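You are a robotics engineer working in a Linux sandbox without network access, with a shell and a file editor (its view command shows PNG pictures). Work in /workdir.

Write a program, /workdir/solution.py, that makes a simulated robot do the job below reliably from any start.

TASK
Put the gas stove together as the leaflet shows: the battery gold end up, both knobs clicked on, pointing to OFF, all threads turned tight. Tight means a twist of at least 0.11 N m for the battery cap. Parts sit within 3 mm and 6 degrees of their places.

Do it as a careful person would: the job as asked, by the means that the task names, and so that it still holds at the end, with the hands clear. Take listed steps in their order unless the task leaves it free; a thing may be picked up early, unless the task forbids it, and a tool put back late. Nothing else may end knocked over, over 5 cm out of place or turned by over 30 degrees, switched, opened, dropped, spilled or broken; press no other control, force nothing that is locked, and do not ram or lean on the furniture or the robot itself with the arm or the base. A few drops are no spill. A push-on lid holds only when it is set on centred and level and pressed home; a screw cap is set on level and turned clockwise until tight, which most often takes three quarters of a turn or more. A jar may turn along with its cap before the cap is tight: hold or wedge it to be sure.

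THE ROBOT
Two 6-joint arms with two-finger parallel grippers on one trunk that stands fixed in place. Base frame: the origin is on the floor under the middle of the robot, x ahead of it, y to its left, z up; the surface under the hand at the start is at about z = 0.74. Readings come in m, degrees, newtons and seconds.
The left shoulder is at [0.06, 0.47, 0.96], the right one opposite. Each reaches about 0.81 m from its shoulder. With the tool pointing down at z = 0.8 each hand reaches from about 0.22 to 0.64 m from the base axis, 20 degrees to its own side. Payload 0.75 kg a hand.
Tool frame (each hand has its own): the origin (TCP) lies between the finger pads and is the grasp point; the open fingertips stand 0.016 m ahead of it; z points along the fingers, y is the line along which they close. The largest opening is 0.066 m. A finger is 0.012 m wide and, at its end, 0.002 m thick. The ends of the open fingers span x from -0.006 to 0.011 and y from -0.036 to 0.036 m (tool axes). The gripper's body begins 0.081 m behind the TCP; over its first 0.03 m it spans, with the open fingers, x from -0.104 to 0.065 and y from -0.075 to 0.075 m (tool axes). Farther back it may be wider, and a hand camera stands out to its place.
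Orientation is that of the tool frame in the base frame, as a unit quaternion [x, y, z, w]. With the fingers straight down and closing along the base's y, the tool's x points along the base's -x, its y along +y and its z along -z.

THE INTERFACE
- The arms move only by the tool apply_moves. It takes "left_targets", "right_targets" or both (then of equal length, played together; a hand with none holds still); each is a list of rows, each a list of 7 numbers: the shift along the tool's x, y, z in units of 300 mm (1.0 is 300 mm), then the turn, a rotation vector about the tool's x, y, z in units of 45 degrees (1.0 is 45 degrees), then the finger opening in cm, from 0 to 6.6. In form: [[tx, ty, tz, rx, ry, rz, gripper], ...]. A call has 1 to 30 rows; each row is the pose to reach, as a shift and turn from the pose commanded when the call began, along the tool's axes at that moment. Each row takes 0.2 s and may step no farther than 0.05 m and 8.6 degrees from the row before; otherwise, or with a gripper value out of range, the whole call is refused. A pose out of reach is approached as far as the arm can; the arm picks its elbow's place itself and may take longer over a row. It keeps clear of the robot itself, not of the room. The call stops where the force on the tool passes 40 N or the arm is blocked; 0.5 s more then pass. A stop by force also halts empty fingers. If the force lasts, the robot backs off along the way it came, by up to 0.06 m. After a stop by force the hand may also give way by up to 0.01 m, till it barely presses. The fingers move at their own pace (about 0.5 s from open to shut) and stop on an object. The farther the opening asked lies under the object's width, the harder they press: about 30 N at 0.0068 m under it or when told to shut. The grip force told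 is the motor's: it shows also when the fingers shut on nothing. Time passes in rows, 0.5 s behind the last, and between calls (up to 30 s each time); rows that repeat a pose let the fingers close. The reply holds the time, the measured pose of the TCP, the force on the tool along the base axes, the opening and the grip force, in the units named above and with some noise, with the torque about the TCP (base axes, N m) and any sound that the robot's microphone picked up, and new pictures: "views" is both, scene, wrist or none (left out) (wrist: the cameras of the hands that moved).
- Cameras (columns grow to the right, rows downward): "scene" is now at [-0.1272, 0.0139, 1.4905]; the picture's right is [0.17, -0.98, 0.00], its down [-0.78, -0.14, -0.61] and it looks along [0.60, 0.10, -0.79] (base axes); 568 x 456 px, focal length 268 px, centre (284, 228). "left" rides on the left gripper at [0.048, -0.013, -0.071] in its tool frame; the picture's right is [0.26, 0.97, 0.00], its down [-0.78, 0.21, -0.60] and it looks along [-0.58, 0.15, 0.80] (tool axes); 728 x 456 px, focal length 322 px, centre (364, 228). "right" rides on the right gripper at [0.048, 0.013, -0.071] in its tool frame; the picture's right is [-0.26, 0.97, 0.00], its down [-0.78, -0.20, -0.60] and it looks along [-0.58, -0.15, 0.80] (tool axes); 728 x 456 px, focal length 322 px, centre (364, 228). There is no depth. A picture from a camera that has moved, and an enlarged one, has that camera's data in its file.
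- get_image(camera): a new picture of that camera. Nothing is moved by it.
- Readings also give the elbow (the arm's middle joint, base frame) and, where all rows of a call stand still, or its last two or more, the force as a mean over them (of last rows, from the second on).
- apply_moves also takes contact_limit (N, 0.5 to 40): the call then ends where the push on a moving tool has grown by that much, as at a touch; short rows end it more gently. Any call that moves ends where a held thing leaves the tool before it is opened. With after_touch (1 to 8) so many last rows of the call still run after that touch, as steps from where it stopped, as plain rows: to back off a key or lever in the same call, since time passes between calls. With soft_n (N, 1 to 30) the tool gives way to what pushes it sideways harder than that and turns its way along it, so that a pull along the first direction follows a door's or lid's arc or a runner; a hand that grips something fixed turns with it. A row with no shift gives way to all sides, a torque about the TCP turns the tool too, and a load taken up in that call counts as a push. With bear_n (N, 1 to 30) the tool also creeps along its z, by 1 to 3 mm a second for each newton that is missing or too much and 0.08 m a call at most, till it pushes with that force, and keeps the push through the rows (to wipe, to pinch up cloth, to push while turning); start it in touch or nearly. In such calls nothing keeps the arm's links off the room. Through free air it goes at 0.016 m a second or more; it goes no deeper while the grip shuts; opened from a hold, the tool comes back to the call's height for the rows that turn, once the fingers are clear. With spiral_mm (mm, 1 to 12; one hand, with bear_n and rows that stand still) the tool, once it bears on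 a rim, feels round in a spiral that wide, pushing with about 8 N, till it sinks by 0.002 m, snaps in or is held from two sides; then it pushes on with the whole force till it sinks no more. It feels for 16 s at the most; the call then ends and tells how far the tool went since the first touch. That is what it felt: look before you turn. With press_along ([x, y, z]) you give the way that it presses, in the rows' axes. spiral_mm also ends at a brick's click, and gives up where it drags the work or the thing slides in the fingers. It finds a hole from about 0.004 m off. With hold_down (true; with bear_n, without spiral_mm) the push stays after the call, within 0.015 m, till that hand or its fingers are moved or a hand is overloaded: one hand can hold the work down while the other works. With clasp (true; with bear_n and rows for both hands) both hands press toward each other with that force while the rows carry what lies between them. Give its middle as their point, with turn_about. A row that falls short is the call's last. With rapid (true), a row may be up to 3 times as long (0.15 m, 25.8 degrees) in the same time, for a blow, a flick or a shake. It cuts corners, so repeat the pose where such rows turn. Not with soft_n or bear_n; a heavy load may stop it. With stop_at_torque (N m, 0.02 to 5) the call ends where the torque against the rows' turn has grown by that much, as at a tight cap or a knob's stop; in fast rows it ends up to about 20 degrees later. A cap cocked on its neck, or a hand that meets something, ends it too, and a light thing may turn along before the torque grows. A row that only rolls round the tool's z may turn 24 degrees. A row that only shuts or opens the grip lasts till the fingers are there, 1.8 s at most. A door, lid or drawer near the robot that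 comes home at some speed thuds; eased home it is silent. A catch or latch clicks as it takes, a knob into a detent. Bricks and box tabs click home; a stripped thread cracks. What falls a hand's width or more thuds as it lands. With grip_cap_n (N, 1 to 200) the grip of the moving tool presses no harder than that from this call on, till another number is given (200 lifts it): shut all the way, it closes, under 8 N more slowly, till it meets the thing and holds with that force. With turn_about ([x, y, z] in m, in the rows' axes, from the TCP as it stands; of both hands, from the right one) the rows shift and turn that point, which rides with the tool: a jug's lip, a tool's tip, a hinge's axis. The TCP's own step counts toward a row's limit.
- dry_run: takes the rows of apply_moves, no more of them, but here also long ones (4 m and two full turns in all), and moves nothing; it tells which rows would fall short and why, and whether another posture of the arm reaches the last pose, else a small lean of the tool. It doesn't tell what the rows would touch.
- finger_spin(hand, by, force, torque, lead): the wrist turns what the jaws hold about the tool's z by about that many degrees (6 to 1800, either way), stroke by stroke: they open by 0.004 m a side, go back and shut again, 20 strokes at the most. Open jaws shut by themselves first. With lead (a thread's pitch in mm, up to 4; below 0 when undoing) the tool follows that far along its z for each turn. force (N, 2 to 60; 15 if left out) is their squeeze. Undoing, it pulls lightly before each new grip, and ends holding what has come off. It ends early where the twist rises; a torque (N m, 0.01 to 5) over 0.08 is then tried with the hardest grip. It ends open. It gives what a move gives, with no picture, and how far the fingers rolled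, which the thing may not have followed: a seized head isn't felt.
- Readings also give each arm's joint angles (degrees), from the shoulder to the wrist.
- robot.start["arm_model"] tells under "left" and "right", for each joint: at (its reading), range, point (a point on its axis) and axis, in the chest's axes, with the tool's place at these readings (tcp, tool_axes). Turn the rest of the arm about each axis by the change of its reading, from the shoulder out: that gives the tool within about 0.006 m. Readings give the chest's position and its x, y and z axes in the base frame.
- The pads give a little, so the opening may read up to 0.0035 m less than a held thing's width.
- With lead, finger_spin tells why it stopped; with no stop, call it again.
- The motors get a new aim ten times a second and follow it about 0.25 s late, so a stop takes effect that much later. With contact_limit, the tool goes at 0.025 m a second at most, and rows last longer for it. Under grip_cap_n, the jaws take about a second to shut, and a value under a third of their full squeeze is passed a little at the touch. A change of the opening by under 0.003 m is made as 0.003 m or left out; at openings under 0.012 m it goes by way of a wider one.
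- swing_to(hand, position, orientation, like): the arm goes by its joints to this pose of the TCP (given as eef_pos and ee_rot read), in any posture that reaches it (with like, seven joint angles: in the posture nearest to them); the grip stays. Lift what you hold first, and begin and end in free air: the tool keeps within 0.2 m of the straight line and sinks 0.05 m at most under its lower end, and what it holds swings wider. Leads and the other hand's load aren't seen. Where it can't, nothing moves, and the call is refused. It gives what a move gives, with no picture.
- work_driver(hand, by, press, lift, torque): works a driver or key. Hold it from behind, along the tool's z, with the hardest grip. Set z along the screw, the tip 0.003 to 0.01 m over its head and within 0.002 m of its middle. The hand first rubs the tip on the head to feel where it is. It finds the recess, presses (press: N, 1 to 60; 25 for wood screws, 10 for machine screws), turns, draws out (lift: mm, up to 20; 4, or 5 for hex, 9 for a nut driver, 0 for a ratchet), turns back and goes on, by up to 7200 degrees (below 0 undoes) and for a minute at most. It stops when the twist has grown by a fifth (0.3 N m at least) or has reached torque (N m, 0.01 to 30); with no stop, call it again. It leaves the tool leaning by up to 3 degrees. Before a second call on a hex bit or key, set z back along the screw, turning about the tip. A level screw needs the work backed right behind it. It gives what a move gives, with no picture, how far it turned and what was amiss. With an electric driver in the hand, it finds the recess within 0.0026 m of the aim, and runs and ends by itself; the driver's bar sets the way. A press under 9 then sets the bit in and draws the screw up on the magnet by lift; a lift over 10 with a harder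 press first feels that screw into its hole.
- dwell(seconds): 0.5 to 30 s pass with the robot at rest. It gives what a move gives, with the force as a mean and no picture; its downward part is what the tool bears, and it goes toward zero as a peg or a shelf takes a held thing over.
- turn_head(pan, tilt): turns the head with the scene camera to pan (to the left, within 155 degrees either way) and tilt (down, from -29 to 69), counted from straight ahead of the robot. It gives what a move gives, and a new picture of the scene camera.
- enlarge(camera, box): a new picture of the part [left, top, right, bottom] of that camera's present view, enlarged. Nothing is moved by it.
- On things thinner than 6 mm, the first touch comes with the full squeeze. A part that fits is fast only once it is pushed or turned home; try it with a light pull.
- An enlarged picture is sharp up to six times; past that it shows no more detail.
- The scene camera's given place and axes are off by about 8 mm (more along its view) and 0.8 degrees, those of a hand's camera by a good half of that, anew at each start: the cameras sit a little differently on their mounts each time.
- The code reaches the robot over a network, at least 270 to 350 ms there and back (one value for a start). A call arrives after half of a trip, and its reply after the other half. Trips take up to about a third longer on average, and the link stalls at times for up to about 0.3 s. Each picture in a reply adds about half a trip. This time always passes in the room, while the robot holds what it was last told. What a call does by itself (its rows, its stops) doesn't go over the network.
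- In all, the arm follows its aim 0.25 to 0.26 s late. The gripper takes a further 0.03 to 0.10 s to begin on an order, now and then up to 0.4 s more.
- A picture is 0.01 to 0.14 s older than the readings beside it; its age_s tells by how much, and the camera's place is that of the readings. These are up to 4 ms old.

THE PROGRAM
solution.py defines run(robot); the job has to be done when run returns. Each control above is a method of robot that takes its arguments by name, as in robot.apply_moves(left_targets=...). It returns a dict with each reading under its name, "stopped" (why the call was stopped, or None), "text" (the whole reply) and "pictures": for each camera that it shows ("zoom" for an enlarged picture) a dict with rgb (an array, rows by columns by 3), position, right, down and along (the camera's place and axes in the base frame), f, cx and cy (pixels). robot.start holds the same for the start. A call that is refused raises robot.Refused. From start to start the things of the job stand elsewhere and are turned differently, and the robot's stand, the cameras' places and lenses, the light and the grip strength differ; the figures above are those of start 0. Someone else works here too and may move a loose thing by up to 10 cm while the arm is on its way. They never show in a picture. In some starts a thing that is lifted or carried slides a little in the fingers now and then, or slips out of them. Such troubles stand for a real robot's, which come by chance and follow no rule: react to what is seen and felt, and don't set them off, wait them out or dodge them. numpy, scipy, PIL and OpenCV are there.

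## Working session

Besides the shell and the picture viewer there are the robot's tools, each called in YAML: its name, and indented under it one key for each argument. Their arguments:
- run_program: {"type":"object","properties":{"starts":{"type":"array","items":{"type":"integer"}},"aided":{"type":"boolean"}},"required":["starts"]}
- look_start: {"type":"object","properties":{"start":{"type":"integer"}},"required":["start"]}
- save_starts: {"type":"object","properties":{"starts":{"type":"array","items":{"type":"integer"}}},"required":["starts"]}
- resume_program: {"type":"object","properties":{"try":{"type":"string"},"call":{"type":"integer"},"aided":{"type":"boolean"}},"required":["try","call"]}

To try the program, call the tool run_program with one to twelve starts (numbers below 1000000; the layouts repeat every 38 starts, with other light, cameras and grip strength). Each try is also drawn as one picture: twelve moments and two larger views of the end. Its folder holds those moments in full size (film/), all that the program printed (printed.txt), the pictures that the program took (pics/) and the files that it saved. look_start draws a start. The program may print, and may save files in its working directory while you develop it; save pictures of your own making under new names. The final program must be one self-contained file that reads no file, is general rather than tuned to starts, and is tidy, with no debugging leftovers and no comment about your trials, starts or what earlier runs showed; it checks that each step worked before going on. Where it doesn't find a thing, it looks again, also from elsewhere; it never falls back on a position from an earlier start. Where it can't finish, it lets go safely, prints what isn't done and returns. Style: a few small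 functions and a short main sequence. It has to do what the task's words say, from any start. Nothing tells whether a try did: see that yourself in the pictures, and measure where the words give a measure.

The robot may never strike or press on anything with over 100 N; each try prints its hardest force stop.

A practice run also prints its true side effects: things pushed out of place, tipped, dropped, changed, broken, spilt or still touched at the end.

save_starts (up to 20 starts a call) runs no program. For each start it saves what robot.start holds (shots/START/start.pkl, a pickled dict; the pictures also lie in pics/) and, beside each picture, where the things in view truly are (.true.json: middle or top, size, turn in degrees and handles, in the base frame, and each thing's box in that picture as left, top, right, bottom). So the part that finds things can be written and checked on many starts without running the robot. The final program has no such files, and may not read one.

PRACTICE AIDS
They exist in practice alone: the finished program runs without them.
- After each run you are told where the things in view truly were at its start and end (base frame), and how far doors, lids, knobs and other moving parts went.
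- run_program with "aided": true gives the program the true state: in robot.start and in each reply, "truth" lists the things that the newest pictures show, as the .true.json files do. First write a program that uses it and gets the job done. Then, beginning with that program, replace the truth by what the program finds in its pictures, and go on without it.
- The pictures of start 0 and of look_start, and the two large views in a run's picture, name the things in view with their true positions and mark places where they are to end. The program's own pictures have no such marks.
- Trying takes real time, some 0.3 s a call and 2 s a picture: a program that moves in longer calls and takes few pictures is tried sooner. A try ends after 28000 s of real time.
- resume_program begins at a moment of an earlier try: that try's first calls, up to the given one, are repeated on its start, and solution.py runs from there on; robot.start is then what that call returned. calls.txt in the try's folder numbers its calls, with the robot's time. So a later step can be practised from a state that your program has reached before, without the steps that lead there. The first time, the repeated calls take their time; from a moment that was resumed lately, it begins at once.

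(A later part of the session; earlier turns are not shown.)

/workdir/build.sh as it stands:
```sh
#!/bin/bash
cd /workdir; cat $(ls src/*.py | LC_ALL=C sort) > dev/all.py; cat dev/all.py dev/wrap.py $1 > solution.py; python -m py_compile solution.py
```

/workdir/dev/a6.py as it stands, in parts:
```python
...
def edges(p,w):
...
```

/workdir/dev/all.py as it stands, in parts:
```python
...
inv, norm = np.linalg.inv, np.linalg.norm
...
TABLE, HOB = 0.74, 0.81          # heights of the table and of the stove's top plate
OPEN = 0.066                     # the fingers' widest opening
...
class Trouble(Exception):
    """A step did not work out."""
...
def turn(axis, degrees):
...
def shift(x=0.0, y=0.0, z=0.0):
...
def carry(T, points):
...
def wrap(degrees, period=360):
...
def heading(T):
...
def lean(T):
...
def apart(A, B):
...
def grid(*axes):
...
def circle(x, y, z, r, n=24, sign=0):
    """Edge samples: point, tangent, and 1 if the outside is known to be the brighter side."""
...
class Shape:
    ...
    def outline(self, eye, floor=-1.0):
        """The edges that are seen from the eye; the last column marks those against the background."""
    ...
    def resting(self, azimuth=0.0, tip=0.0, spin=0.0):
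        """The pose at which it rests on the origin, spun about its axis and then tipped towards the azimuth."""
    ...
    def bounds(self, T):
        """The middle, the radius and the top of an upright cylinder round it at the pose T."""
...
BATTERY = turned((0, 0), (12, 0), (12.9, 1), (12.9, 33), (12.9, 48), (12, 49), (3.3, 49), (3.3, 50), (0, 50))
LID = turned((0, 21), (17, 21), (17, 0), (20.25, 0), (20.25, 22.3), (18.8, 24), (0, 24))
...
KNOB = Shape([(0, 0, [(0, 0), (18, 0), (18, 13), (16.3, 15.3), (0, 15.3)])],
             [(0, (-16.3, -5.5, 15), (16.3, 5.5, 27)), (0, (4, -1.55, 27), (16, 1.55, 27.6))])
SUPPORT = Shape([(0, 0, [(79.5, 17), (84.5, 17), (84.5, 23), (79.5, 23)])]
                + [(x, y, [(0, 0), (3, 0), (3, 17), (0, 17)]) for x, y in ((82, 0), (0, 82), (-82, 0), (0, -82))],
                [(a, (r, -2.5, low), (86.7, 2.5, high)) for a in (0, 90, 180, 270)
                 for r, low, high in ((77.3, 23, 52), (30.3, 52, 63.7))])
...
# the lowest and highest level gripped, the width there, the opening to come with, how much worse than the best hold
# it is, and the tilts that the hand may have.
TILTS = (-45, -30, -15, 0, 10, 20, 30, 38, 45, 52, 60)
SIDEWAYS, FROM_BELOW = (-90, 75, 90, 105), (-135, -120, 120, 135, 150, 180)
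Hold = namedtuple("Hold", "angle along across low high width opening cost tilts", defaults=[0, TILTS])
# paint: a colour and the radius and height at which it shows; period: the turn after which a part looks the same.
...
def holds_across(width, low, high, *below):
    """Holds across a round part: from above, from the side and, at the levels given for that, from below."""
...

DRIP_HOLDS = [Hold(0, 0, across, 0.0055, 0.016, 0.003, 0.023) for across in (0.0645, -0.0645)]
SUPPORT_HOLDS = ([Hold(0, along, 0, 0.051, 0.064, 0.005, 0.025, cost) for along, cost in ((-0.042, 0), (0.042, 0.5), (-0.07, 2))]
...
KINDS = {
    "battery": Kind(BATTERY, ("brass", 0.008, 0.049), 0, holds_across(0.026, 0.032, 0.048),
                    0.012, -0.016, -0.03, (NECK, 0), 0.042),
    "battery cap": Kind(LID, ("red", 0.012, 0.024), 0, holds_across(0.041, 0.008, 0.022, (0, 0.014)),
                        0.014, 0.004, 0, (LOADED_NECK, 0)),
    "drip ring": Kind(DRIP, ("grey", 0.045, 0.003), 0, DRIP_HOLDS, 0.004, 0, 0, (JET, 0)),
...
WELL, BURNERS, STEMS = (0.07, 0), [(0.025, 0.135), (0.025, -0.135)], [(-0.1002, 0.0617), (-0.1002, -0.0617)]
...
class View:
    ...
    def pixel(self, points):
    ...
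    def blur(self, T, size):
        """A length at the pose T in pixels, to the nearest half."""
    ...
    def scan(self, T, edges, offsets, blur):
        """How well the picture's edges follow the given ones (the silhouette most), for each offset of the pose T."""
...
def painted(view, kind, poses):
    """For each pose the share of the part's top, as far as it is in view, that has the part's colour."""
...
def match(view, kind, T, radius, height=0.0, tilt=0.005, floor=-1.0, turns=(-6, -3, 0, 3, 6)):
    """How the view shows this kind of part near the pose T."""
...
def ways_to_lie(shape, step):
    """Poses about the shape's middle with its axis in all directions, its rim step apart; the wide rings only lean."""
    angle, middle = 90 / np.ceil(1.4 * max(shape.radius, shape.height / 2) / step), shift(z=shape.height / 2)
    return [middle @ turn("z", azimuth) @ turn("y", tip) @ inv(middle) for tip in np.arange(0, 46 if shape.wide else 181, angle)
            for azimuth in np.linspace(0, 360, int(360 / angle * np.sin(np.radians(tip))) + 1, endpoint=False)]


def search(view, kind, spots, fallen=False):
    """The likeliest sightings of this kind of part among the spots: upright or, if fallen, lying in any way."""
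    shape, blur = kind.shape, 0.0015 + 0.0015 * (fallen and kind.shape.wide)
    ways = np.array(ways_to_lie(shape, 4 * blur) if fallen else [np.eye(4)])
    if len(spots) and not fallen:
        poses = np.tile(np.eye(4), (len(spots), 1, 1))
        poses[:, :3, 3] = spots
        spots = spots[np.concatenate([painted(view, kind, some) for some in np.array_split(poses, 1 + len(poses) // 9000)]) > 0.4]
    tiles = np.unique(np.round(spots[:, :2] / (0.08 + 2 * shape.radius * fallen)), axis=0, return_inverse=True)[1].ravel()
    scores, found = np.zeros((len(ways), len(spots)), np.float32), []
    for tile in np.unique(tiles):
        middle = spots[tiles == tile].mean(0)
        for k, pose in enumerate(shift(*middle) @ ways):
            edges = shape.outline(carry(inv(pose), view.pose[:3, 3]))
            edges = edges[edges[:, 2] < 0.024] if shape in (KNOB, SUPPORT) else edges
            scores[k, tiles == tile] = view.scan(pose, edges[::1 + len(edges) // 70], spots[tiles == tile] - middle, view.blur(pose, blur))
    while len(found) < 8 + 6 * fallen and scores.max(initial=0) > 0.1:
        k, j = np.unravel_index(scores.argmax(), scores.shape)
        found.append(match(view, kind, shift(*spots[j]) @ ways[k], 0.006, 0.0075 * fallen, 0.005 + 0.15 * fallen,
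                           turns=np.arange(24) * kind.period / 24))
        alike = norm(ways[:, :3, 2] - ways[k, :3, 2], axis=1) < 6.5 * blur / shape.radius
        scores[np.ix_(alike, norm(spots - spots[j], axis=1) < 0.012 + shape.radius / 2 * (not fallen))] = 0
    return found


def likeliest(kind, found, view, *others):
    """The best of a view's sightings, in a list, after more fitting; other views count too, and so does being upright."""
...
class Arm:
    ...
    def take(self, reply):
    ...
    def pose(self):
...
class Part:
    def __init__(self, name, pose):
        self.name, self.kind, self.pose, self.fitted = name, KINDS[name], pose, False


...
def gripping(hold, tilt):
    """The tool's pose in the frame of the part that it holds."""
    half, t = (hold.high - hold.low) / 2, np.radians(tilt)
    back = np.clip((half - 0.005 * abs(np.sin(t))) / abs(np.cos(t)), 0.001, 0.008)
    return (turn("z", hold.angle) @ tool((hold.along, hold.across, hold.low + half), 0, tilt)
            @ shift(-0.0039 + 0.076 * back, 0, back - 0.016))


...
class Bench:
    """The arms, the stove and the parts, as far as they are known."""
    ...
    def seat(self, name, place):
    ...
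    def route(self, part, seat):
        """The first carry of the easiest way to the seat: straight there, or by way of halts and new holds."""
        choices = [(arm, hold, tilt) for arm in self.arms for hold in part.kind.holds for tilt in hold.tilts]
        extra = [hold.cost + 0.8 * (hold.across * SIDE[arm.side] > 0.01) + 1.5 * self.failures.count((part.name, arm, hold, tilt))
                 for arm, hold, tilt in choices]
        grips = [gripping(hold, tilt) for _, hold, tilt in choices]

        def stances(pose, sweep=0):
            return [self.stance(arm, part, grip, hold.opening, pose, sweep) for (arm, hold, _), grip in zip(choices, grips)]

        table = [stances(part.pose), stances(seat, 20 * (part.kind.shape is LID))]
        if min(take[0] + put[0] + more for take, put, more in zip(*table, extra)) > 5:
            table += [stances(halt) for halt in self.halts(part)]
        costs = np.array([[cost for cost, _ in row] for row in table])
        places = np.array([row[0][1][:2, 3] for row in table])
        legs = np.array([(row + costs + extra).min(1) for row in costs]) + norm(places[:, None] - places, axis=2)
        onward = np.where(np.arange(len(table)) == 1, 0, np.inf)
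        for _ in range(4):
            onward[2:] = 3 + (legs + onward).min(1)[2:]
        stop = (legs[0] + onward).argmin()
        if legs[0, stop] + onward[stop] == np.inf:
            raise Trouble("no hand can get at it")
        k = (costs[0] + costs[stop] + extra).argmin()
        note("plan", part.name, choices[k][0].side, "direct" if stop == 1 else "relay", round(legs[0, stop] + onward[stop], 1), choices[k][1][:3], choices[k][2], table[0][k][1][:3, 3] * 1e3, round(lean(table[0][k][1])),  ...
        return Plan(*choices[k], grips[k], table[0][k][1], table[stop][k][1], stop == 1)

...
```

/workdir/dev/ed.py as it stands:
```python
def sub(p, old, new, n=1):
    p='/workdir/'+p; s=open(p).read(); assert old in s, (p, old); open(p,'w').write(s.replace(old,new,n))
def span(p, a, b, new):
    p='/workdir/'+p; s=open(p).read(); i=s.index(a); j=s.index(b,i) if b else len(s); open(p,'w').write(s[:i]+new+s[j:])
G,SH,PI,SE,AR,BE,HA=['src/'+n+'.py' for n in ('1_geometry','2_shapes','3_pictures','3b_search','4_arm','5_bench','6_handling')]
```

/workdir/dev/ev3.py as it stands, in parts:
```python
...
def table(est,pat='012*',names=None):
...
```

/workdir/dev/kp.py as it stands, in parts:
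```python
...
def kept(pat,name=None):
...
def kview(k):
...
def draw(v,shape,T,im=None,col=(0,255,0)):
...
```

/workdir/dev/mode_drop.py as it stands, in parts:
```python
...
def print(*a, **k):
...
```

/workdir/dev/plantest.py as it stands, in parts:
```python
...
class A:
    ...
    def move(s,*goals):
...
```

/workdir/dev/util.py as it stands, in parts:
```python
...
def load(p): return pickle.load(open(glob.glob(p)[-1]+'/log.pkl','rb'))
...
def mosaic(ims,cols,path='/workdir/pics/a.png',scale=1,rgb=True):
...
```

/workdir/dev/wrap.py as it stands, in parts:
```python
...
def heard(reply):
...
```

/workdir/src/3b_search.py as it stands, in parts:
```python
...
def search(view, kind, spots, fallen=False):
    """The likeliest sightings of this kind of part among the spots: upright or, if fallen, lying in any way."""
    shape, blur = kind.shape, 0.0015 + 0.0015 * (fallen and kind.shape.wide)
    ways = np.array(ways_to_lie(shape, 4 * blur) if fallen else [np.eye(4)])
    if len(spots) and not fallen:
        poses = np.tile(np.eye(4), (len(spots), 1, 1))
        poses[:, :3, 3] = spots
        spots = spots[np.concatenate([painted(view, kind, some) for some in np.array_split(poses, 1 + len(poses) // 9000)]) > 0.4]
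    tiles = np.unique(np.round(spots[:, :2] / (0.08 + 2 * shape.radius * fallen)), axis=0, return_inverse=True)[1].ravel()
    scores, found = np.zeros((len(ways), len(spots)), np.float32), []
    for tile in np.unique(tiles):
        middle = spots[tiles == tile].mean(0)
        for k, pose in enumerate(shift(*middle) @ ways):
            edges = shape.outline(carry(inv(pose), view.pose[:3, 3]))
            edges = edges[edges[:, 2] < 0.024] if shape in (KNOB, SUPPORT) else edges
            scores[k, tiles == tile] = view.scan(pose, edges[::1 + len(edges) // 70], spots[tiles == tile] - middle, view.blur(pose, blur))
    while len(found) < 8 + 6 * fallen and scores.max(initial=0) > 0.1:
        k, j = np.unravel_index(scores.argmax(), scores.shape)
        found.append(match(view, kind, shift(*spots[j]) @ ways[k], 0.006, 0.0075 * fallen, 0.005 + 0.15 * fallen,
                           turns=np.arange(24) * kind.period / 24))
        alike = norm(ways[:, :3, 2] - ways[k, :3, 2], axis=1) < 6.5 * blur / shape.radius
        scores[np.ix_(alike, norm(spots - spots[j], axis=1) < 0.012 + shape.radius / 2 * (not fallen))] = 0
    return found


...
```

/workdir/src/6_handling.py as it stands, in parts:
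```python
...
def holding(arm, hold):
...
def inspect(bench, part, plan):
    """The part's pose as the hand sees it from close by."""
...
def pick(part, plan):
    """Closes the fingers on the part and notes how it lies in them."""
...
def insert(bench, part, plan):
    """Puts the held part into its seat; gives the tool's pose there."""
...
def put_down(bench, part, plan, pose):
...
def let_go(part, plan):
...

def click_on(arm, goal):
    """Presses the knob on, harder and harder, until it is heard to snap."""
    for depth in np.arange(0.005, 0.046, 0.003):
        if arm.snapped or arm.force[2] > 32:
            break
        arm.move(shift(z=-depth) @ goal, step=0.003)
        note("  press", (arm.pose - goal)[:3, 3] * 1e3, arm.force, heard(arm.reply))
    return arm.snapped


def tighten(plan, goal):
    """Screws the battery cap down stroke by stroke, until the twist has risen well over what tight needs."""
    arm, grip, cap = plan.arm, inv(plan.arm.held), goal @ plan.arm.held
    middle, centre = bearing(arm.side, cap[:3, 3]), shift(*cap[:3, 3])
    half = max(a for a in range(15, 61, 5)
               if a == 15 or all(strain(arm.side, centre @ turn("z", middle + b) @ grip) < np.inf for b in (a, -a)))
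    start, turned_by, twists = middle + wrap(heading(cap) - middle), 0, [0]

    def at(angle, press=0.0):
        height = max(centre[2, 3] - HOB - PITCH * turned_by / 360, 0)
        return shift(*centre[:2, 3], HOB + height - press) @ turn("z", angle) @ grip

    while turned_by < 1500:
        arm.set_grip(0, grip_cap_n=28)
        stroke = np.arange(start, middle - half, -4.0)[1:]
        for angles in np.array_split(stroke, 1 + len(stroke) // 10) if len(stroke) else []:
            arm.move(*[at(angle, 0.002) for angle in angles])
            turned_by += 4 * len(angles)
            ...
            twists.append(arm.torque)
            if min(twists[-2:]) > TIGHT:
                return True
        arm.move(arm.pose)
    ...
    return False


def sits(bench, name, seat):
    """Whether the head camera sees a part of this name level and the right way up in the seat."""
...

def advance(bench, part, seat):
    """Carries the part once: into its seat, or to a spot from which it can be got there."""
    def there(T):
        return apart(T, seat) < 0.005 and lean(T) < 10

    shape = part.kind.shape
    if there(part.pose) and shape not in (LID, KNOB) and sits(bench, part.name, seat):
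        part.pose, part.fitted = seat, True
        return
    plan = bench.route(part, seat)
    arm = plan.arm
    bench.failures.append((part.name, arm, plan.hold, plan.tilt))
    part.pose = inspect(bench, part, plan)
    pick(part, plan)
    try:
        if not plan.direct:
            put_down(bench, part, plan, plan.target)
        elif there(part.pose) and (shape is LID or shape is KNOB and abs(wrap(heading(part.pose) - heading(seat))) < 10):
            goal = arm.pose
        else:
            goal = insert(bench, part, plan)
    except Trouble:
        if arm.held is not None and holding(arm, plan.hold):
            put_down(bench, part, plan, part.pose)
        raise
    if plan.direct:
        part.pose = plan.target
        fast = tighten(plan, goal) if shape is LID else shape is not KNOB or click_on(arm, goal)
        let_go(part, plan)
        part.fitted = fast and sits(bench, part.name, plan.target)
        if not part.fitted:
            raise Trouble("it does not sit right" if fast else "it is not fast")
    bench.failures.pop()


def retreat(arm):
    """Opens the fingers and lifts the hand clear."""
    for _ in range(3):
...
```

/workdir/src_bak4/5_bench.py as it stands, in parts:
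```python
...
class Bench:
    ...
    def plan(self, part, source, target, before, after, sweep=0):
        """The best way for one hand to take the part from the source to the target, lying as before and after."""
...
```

View /workdir/pics/a.png

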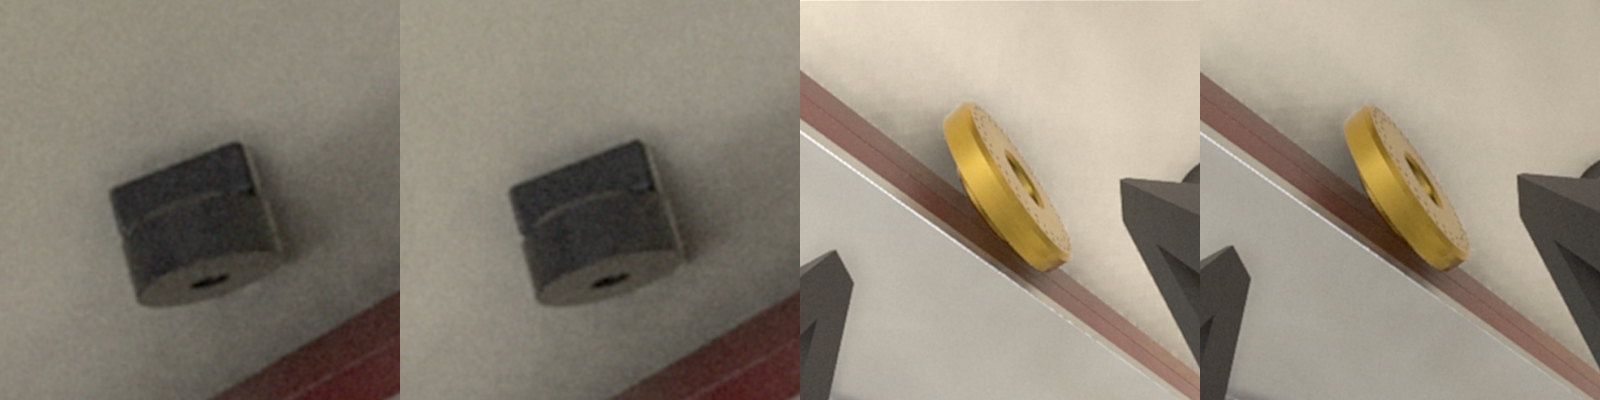

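```bash
cd /workdir; export OMP_NUM_THREADS=1; cat > /tmp/k2.py <<'E'
import sys,time
exec(open('/workdir/dev/kp.py').read())
np.set_printoptions(suppress=True,precision=1)
seen=set()
for k in kept('01[578]_start*','knob'):
    t=k['true']
    if not t or t['tilt']<20: continue
    key=(k['run'],tuple(t['centre']))
    if sum(s==key for s,_ in seen)>=2: continue
    seen.add((key,k['call']))
    v=kview(k); kind=KINDS['knob']; t0=time.time()
    r=likeliest(kind,search(v,kind,k['spots'].astype(float),fallen=True),v)
    print(k['run'],k['call'],t['tilt'],[((KNOB.bounds(s.pose)[0]-t['centre'])*1e3,round(lean(s.pose)),round(float(s.share),2),round(s.evidence)) for s in r],round(time.time()-t0))
E
python /tmp/k2.py
python - <<'E'
exec(open('/workdir/dev/ed.py').read())
sub(SE,'''turn("z", azimuth) @ turn("y", tip) @ inv(middle)''','''turn("z", azimuth) @ turn("x", tip) @ inv(middle)''')
sub(SE,'''if shape in (KNOB, SUPPORT) else edges''','''if shape is SUPPORT or shape is KNOB and lean(pose) < 100 else edges''')
E
./build.sh; python /tmp/k2.py
```

```text
017_start13 1018 28 [(array([ 4.3, -3.9,  1. ]), 26, 0.83, 43)] 3
018_start0 885 129 [(array([-2.3,  5.6, 35.2]), 164, 0.45, -3)] 4
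018_start0 887 129 [(array([6. , 0.3, 1.5]), 158, 0.49, -3)] 4
018_start13 888 27 [(array([  8.8,  -7.9, -15.7]), 153, 0.91, 18)] 4
017_start13 1018 28 [(array([  6.4,   2.4, -12.4]), 147, 0.71, 10)] 3
018_start0 885 129 [(array([ 2.9, -5.1, -1.1]), 155, 0.61, -1)] 4
018_start0 887 129 [(array([ 3.4, -4. , -2.6]), 155, 0.64, 5)] 4
018_start13 888 27 [(array([ 4.7, -3.1, -3. ]), 31, 0.93, 37)] 4
```

```bash
cd /workdir; export OMP_NUM_THREADS=1; cat > /tmp/k3.py <<'E'
import sys,time
exec(open('/workdir/dev/kp.py').read())
np.set_printoptions(suppress=True,precision=1)
k=[k for k in kept('018_start0','knob') if k['call']==887][0]
v=kview(k); kind=KINDS['knob']; t=k['true']; c=np.array(t['centre'])
R=[]
for az in range(0,360,10):
    T=shift(*c)@turn('z',az)@turn('x',129)@shift(z=-KNOB.height/2)
    e=KNOB.outline(carry(inv(T),v.pose[:3,3])); off=grid(*[np.arange(-.006,.0061,.0015)]*3)
    s=v.scan(T,e,off,v.blur(T,.0015)); R.append((s.max(),az,shift(*off[s.argmax()])@T))
R.sort(key=lambda r:-r[0]); print([(round(float(a),2),b) for a,b,_ in R[:5]])
m=match(v,kind,R[0][2],.003,.003,.15); print(m.share,m.evidence,lean(m.pose),(KNOB.bounds(m.pose)[0]-c)*1e3, painted(v,kind,[m.pose]))
S=search(v,kind,k['spots'].astype(float),fallen=True)
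print([(round(lean(s.pose)),round(float(s.share),2),round(s.evidence)) for s in S])
ims=[]; p=v.pixel(c); z=3
for T in (R[0][2],m.pose,max(S,key=evidence).pose):
    im=cv2.warpAffine(draw(v,KNOB,None),np.array([[z,0,200-z*(p[0]-.5)],[0,z,200-z*(p[1]-.5)]]),(400,400),flags=cv2.INTER_CUBIC)
    for u,w in (v.pixel(carry(T,KNOB.outline(carry(inv(T),v.pose[:3,3]))[:,:3]))-p)*z+200: cv2.circle(im,(int(u),int(w)),1,(0,255,0),-1)
    ims.append(im)
mosaic(ims,3)
E
python /tmp/k3.py
```

```text
[(0.64, 250), (0.62, 350), (0.61, 80), (0.61, 0), (0.61, 260)]
0.8757361275809151 26.43853759765625 128.12917650679447 [ 4.6 -4.6 -1.4] [1.]
[(150, 0.4, -7), (162, 0.21, -9), (31, 0.4, -47), (32, 0.31, -43), (155, 0.57, -1), (145, 0.37, -9), (143, 0.38, -8), (34, 0.38, -49), (129, 0.21, -22), (17, 0.08, -59), (144, 0.41, -15), (38, 0.32, -45), (13, 0.17, -46), (35, 0.27, -49)]
```

View /workdir/pics/a.png

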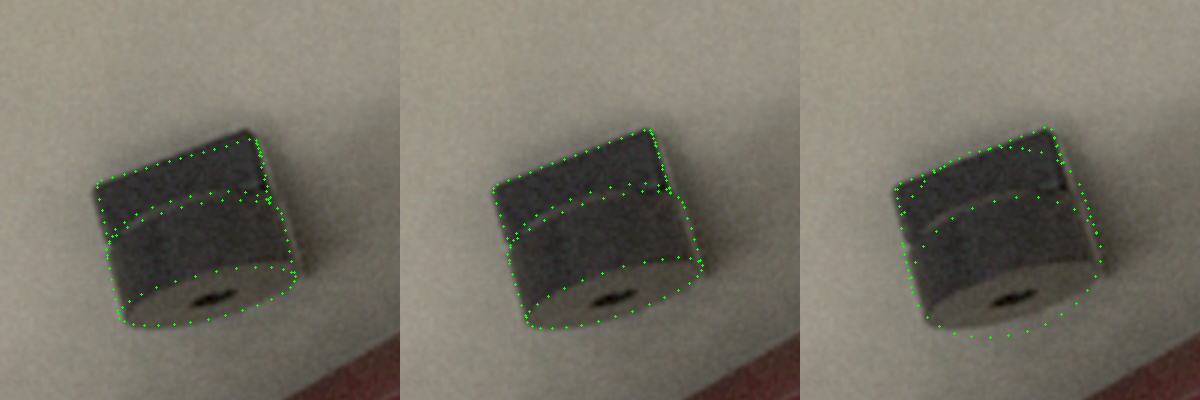

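```bash
cd /workdir; export OMP_NUM_THREADS=1; cat > /tmp/k4.py <<'E'
import sys,time
src=open('/workdir/dev/kp.py').read()
exec(src)
a,n=sys.argv[1:3]
code=open('/workdir/src/3b_search.py').read().replace('6.5 * blur',a+' * blur').replace('8 + 6 * fallen','8 + %s * fallen'%n)
exec(code)
np.set_printoptions(suppress=True,precision=1)
seen=set(); out=[]; t0=time.time(); ok=0
for k in kept('01[78]_start*'):
    t=k['true']
    if not t or t['tilt']<20: continue
    key=(k['run'],tuple(t['centre']))
    if key in seen: continue
    seen.add(key)
    v=kview(k); kind=KINDS[k['name']]
    if kind.shape.wide: continue
    r=likeliest(kind,search(v,kind,k['spots'].astype(float),fallen=True),v)
    good=bool(r) and abs(lean(r[0].pose)-t['tilt'])<8 and norm(kind.shape.bounds(r[0].pose)[0]-t['centre'])<.013
    ok+=good
    if not good: out.append('%s %d %s t%d>%s'%(k['run'],k['call'],k['name'],t['tilt'],r and (round(lean(r[0].pose)),round(float(r[0].share),2))))
print(a,n,ok,len(out),round(time.time()-t0)); print('\n'.join(out))
E
python /tmp/k4.py 6.5 6 > /tmp/o1 & python /tmp/k4.py 3.5 22 > /tmp/o2; wait; cat /tmp/o1 /tmp/o2
```

```text
6.5 6 11 5 56
017_start13 659 small burner cap t180>(2, 0.94)
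017_start13 1018 knob t28>(147, 0.71)
017_start6 445 small base t90>(173, 0.38)
017_start8 80 battery t90>(125, 0.63)
018_start0 885 knob t129>(155, 0.61)
3.5 22 9 7 69
017_start11 557 large burner cap t180>(52, 0.77)
017_start13 110 battery cap t155>(26, 0.96)
017_start13 659 small burner cap t180>(2, 0.94)
017_start13 1018 knob t28>(153, 0.79)
017_start6 445 small base t90>(173, 0.38)
017_start8 80 battery t90>(106, 0.52)
018_start0 885 knob t129>(155, 0.51)
```

```bash
cd /workdir; export OMP_NUM_THREADS=1; cp -r src src_bak6; cat > dev/battest.py <<'E'
import sys,time,json
exec(open('/workdir/dev/all.py').read())
NAMES = {"igniter battery": "battery", "stove knob": "knob", "large burner base": "large base", "small burner base": "small base"}
def note(*a): global cost; cost=a[4]
class A:
    def __init__(s,side): s.side=side
np.random.seed(1); ok=n=0; t0=time.time()
for s in map(int,sys.argv[1:]):
    th=json.load(open(f'/workdir/shots/{s}/pics/000_scene.true.json'))['things']
    b=Bench.__new__(Bench); b.arms=[A('left'),A('right')]; b.parts=[]; b.failures=[]
    c=[t for t in th if t['name']=='gas stove'][0]['centre']; b.stove=shift(c[0],c[1]+.011,HOB)
    for t in th:
        name=NAMES.get(t['name'],t['name'])
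        if name in KINDS: b.parts.append(Part(name,shift(*t['centre'][:2],TABLE)@turn('z',t['yaw']+(45 if name=='pan support' else 90))))
    part=[p for p in b.parts if p.name=='battery'][0]; seat=b.seat('battery',WELL); out=[]
    while len(out)<5:
        az=np.random.rand()*360; gap=np.random.rand()**2*.04; y=np.random.uniform(-.15,.2)
        T=BATTERY.resting(az,90); T=b.stove@shift(-.135-gap-carry(T,BATTERY.edges[:,:3])[:,0].max(),y,TABLE-HOB)@T
        if any(apart(T,p.pose)<p.kind.shape.radius+.04 for p in b.parts if p is not part): continue
        part.pose=T; o='az%d g%d:'%(az,gap*1e3)
        for k in range(6):
            try: plan=b.route(part,seat)
            except Trouble: o+='XXX'; break
            o+='%s%d%s'%(plan.arm.side[0],plan.tilt,'E'*bool(getattr(plan.hold,'bank',0))); part.pose=plan.target
            if plan.direct: ok+=1; break
        out.append(o); n+=1
    print(s,' '.join(out),flush=True)
print(ok,n,round(time.time()-t0))
E
python dev/battest.py 0 4 13 20 > /tmp/o1 & python dev/battest.py 6 8 11 15 >/tmp/o2; wait; cat /tmp/o1 /tmp/o2
```

```text
0 az108 g0:XXX az14 g1:XXX az35 g7:XXX az103 g0:XXX az244 g1:XXX
4 az238 g10:l52 az224 g22:l90l52 az208 g6:XXX az224 g0:l60l30 az218 g12:XXX
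13 az198 g22:l-90l45 az176 g14:r-90r45 az298 g13:XXX az102 g13:XXX az308 g22:l105l45
20 az311 g4:XXX az238 g2:XXX az123 g0:l75l52 az92 g0:XXX az222 g2:l90l52
8 20 66
6 az108 g0:XXX az193 g7:l-90l52 az241 g6:l75l52 az50 g1:XXX az348 g3:XXX
8 az14 g1:XXX az35 g7:XXX az270 g39:l90l52 az103 g0:XXX az176 g0:l90l52
11 az238 g10:XXX az270 g21:XXX az222 g4:XXX az318 g5:XXX az224 g0:XXX
15 az100 g13:XXX az201 g0:l-90l45 az25 g37:l90l52 az226 g1:XXX az176 g14:r-90l45
7 20 73
```

```bash
cd /workdir; export OMP_NUM_THREADS=1; python - <<'E'
exec(open('/workdir/dev/ed.py').read())
sub(SH,'''# it is, and the tilts that the hand may have.''','''# it is, the tilts that the hand may have, and how far it is rolled about its fingers.''')
sub(SH,'''"angle along across low high width opening cost tilts", defaults=[0, TILTS])''','''"angle along across low high width opening cost tilts bank", defaults=[0, TILTS, 0])''')
sub(SH,'''DRIP_HOLDS = ''','''BATTERY_HOLDS = (holds_across(0.026, 0.032, 0.048) + [Hold(0, 0, 0, 0, 0.024, 0.026, 0.038, 1, SIDEWAYS)]
                 + [Hold(0, 0, 0, 0.013, 0.037, 0.05, OPEN, 3, [90], bank) for bank in (90, -90)])
DRIP_HOLDS = ''')
sub(SH,'''0, holds_across(0.026, 0.032, 0.048),
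                    0.012, -0.016''','''0, BATTERY_HOLDS, 0.012, -0.016''')
sub(BE,'''hold.low + half), 0, tilt)
            @ shift(''','''hold.low + half), 0, tilt)
            @ turn("z", hold.bank) @ shift(''')
E
./build.sh; python dev/battest.py 0 4 13 20 > /tmp/o1 & python dev/battest.py 6 8 11 15 >/tmp/o2; wait; cat /tmp/o1 /tmp/o2
```

```text
0 az108 g0:l90El45 az14 g1:l-90l45 az35 g7:l105l52 az103 g0:l90El45 az244 g1:XXX
4 az238 g10:l52 az224 g22:l90l52 az208 g6:l75l52 az224 g0:l60l30 az218 g12:l75l52
13 az198 g22:l-90l45 az176 g14:r-90r45 az298 g13:l90l45 az102 g13:l90El45 az308 g22:l105l45
20 az311 g4:l105l52 az238 g2:XXX az123 g0:l75l52 az92 g0:l90El45 az222 g2:l90l52
18 20 134
6 az108 g0:r90Er52 az193 g7:l-90l52 az241 g6:l75l52 az50 g1:l105l52 az348 g3:l-90l52
8 az14 g1:l105l52 az35 g7:l105l52 az270 g39:l90l52 az103 g0:r90Er45 az176 g0:l90l52
11 az238 g10:XXX az270 g21:l90l52 az222 g4:XXX az318 g5:l90l52 az224 g0:XXX
15 az100 g13:XXX az201 g0:l-90l45 az25 g37:l90l52 az226 g1:XXX az176 g14:r-90l45
15 20 140
```

```bash
cd /workdir; export OMP_NUM_THREADS=1; python - <<'E'
exec(open('/workdir/dev/ed.py').read())
sub(SH,'''BATTERY_HOLDS = (holds_across(0.026, 0.032, 0.048) + [Hold(0, 0, 0, 0, 0.024, 0.026, 0.038, 1, SIDEWAYS)]
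''','''BATTERY_HOLDS = (holds_across(0.026, 0.032, 0.048)
                 + [Hold(0, 0, 0, low, low + 0.012, 0.026, 0.036, 2, (-115, -90, -65, 65, 90, 115)) for low in (0.002, 0.036)]
''')
E
./build.sh; python dev/battest.py 0 4 13 20 > /tmp/o1 & python dev/battest.py 6 8 11 15 >/tmp/o2; wait; cat /tmp/o1 /tmp/o2
```

```text
0 az108 g0:l90El45 az14 g1:l-90l45 az35 g7:l-90l45 az103 g0:l90El45 az244 g1:XXX
4 az238 g10:l52 az224 g22:l90l52 az208 g6:l65l52 az224 g0:l60l30 az218 g12:l65l52
13 az198 g22:l-90l45 az176 g14:r-90r45 az298 g13:l90l45 az102 g13:l90El45 az308 g22:l105l45
20 az311 g4:l90l52 az238 g2:XXX az123 g0:l75l52 az92 g0:l90El45 az222 g2:l90l52
18 20 195
6 az108 g0:r65r52 az193 g7:l-90l52 az241 g6:l75l52 az50 g1:l-90l52 az348 g3:l90l52
8 az14 g1:l-90l38 az35 g7:l-90l38 az270 g39:l90l52 az103 g0:r90Er45 az176 g0:l90l52
11 az238 g10:l-65l38 az270 g21:l90El52 az222 g4:XXX az318 g5:l90l52 az224 g0:l-65l38
15 az100 g13:XXX az201 g0:l-90l45 az25 g37:l90l52 az226 g1:XXX az176 g14:r-90l45
17 20 215
```

```bash
cd /workdir; export OMP_NUM_THREADS=1; python - <<'E'
exec(open('/workdir/dev/ed.py').read())
sub(BE,'''self.name, self.kind, self.pose, self.fitted = name, KINDS[name], pose, False
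''','''self.name, self.kind, self.pose = name, KINDS[name], pose
        self.fast = self.fitted = False     # fast: clicked on or screwed tight
''')
sub(BE,'''        if min(take[0] + put[0]''','''        if part.kind.shape is KNOB:         # only a hold on its bar keeps it pointing to OFF
            table[1] = [(np.inf if hold.cost else cost, pose) for (cost, pose), (_, hold, _) in zip(table[1], choices)]
        if min(take[0] + put[0]''')
span(HA,'def click_on(','def tighten(','''def click_on(arm, goal):
    """Presses the knob on, harder and harder and giving way sideways, until it is heard to snap."""
    for depth in np.arange(0.005, 0.05, 0.003):
        if arm.snapped or norm(arm.force) > 35:
            break
        goal = shift(*0.0001 * arm.force[:2]) @ goal
        arm.move(shift(z=-depth) @ goal, step=0.003)
        note("  press", (arm.pose - goal)[:3, 3] * 1e3, arm.force, heard(arm.reply))
    return arm.snapped


''')
span(HA,'def advance(','def retreat(','''def advance(bench, part, seat):
    """Carries the part once: into its seat, or to a spot from which it can be got there."""
    def there(T):
        return apart(T, seat) < 0.005 and lean(T) < 10 and (shape is not KNOB or abs(wrap(heading(T) - heading(seat))) < 5)

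    shape = part.kind.shape
    if there(part.pose) and (part.fast or shape not in (LID, KNOB)) and (shape is KNOB or sits(bench, part.name, seat)):
        part.pose, part.fitted = seat, True
        return
    plan = bench.route(part, seat)
    arm = plan.arm
    bench.failures.append((part.name, arm, plan.hold, plan.tilt))
    part.pose = inspect(bench, part, plan)
    pick(part, plan)
    try:
        if not plan.direct:
            put_down(bench, part, plan, plan.target)
        elif there(part.pose) and shape in (LID, KNOB):
            goal, arm.snapped = arm.pose, part.fast
        else:
            part.fast = False
            goal = insert(bench, part, plan)
    except Trouble:
        if arm.held is not None and holding(arm, plan.hold):
            put_down(bench, part, plan, part.pose)
        raise
    if plan.direct:
        part.pose = plan.target
        part.fast = tighten(plan, goal) if shape is LID else shape is not KNOB or click_on(arm, goal)
        let_go(part, plan)
        part.fitted = part.fast and sits(bench, part.name, plan.target)
        if not part.fitted:
            raise Trouble("it does not sit right" if part.fast else "it is not fast")
    bench.failures.pop()


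''')
E
cat dev/ed.py; ./build.sh; grep -n "arm.snapped\|self.snapped" src/*.py; python dev/plantest.py 0 6 | cut -c1-250
```

```text
def sub(p, old, new, n=1):
    p='/workdir/'+p; s=open(p).read(); assert old in s, (p, old); open(p,'w').write(s.replace(old,new,n))
def span(p, a, b, new):
    p='/workdir/'+p; s=open(p).read(); i=s.index(a); j=s.index(b,i) if b else len(s); open(p,'w').write(s[:i]+new+s[j:])
G,SH,PI,SE,AR,BE,HA=['src/'+n+'.py' for n in ('1_geometry','2_shapes','3_pictures','3b_search','4_arm','5_bench','6_handling')]
src/4_arm.py:14:        self.snapped = False
src/4_arm.py:27:        self.snapped |= "snap" in reply["text"].partition("heard:")[2]
src/6_handling.py:28:    arm.grip, arm.snapped = hold.opening, False
src/6_handling.py:146:        if arm.snapped or norm(arm.force) > 35:
src/6_handling.py:151:    return arm.snapped
src/6_handling.py:215:            goal, arm.snapped = arm.pose, part.fast
0 l20(2) l10(2) l0(0) r10(0) r10(5)l10(0) l30(3) r0(4)l0(1) l30(3) r0(4)l0(0) l30(2) l10(11)R r20(1) l10(1) l0(1) 6
6 l52(7) r52(6) l10(1) r10(1) r20(6)l20(1) l10(5)r30(2) r20(5)l20(1) l0(6)r30(2) r20(6)l30(1) l0(5)r30(2) l38(3) r30(2) l10(1) r-15(2) 8
```

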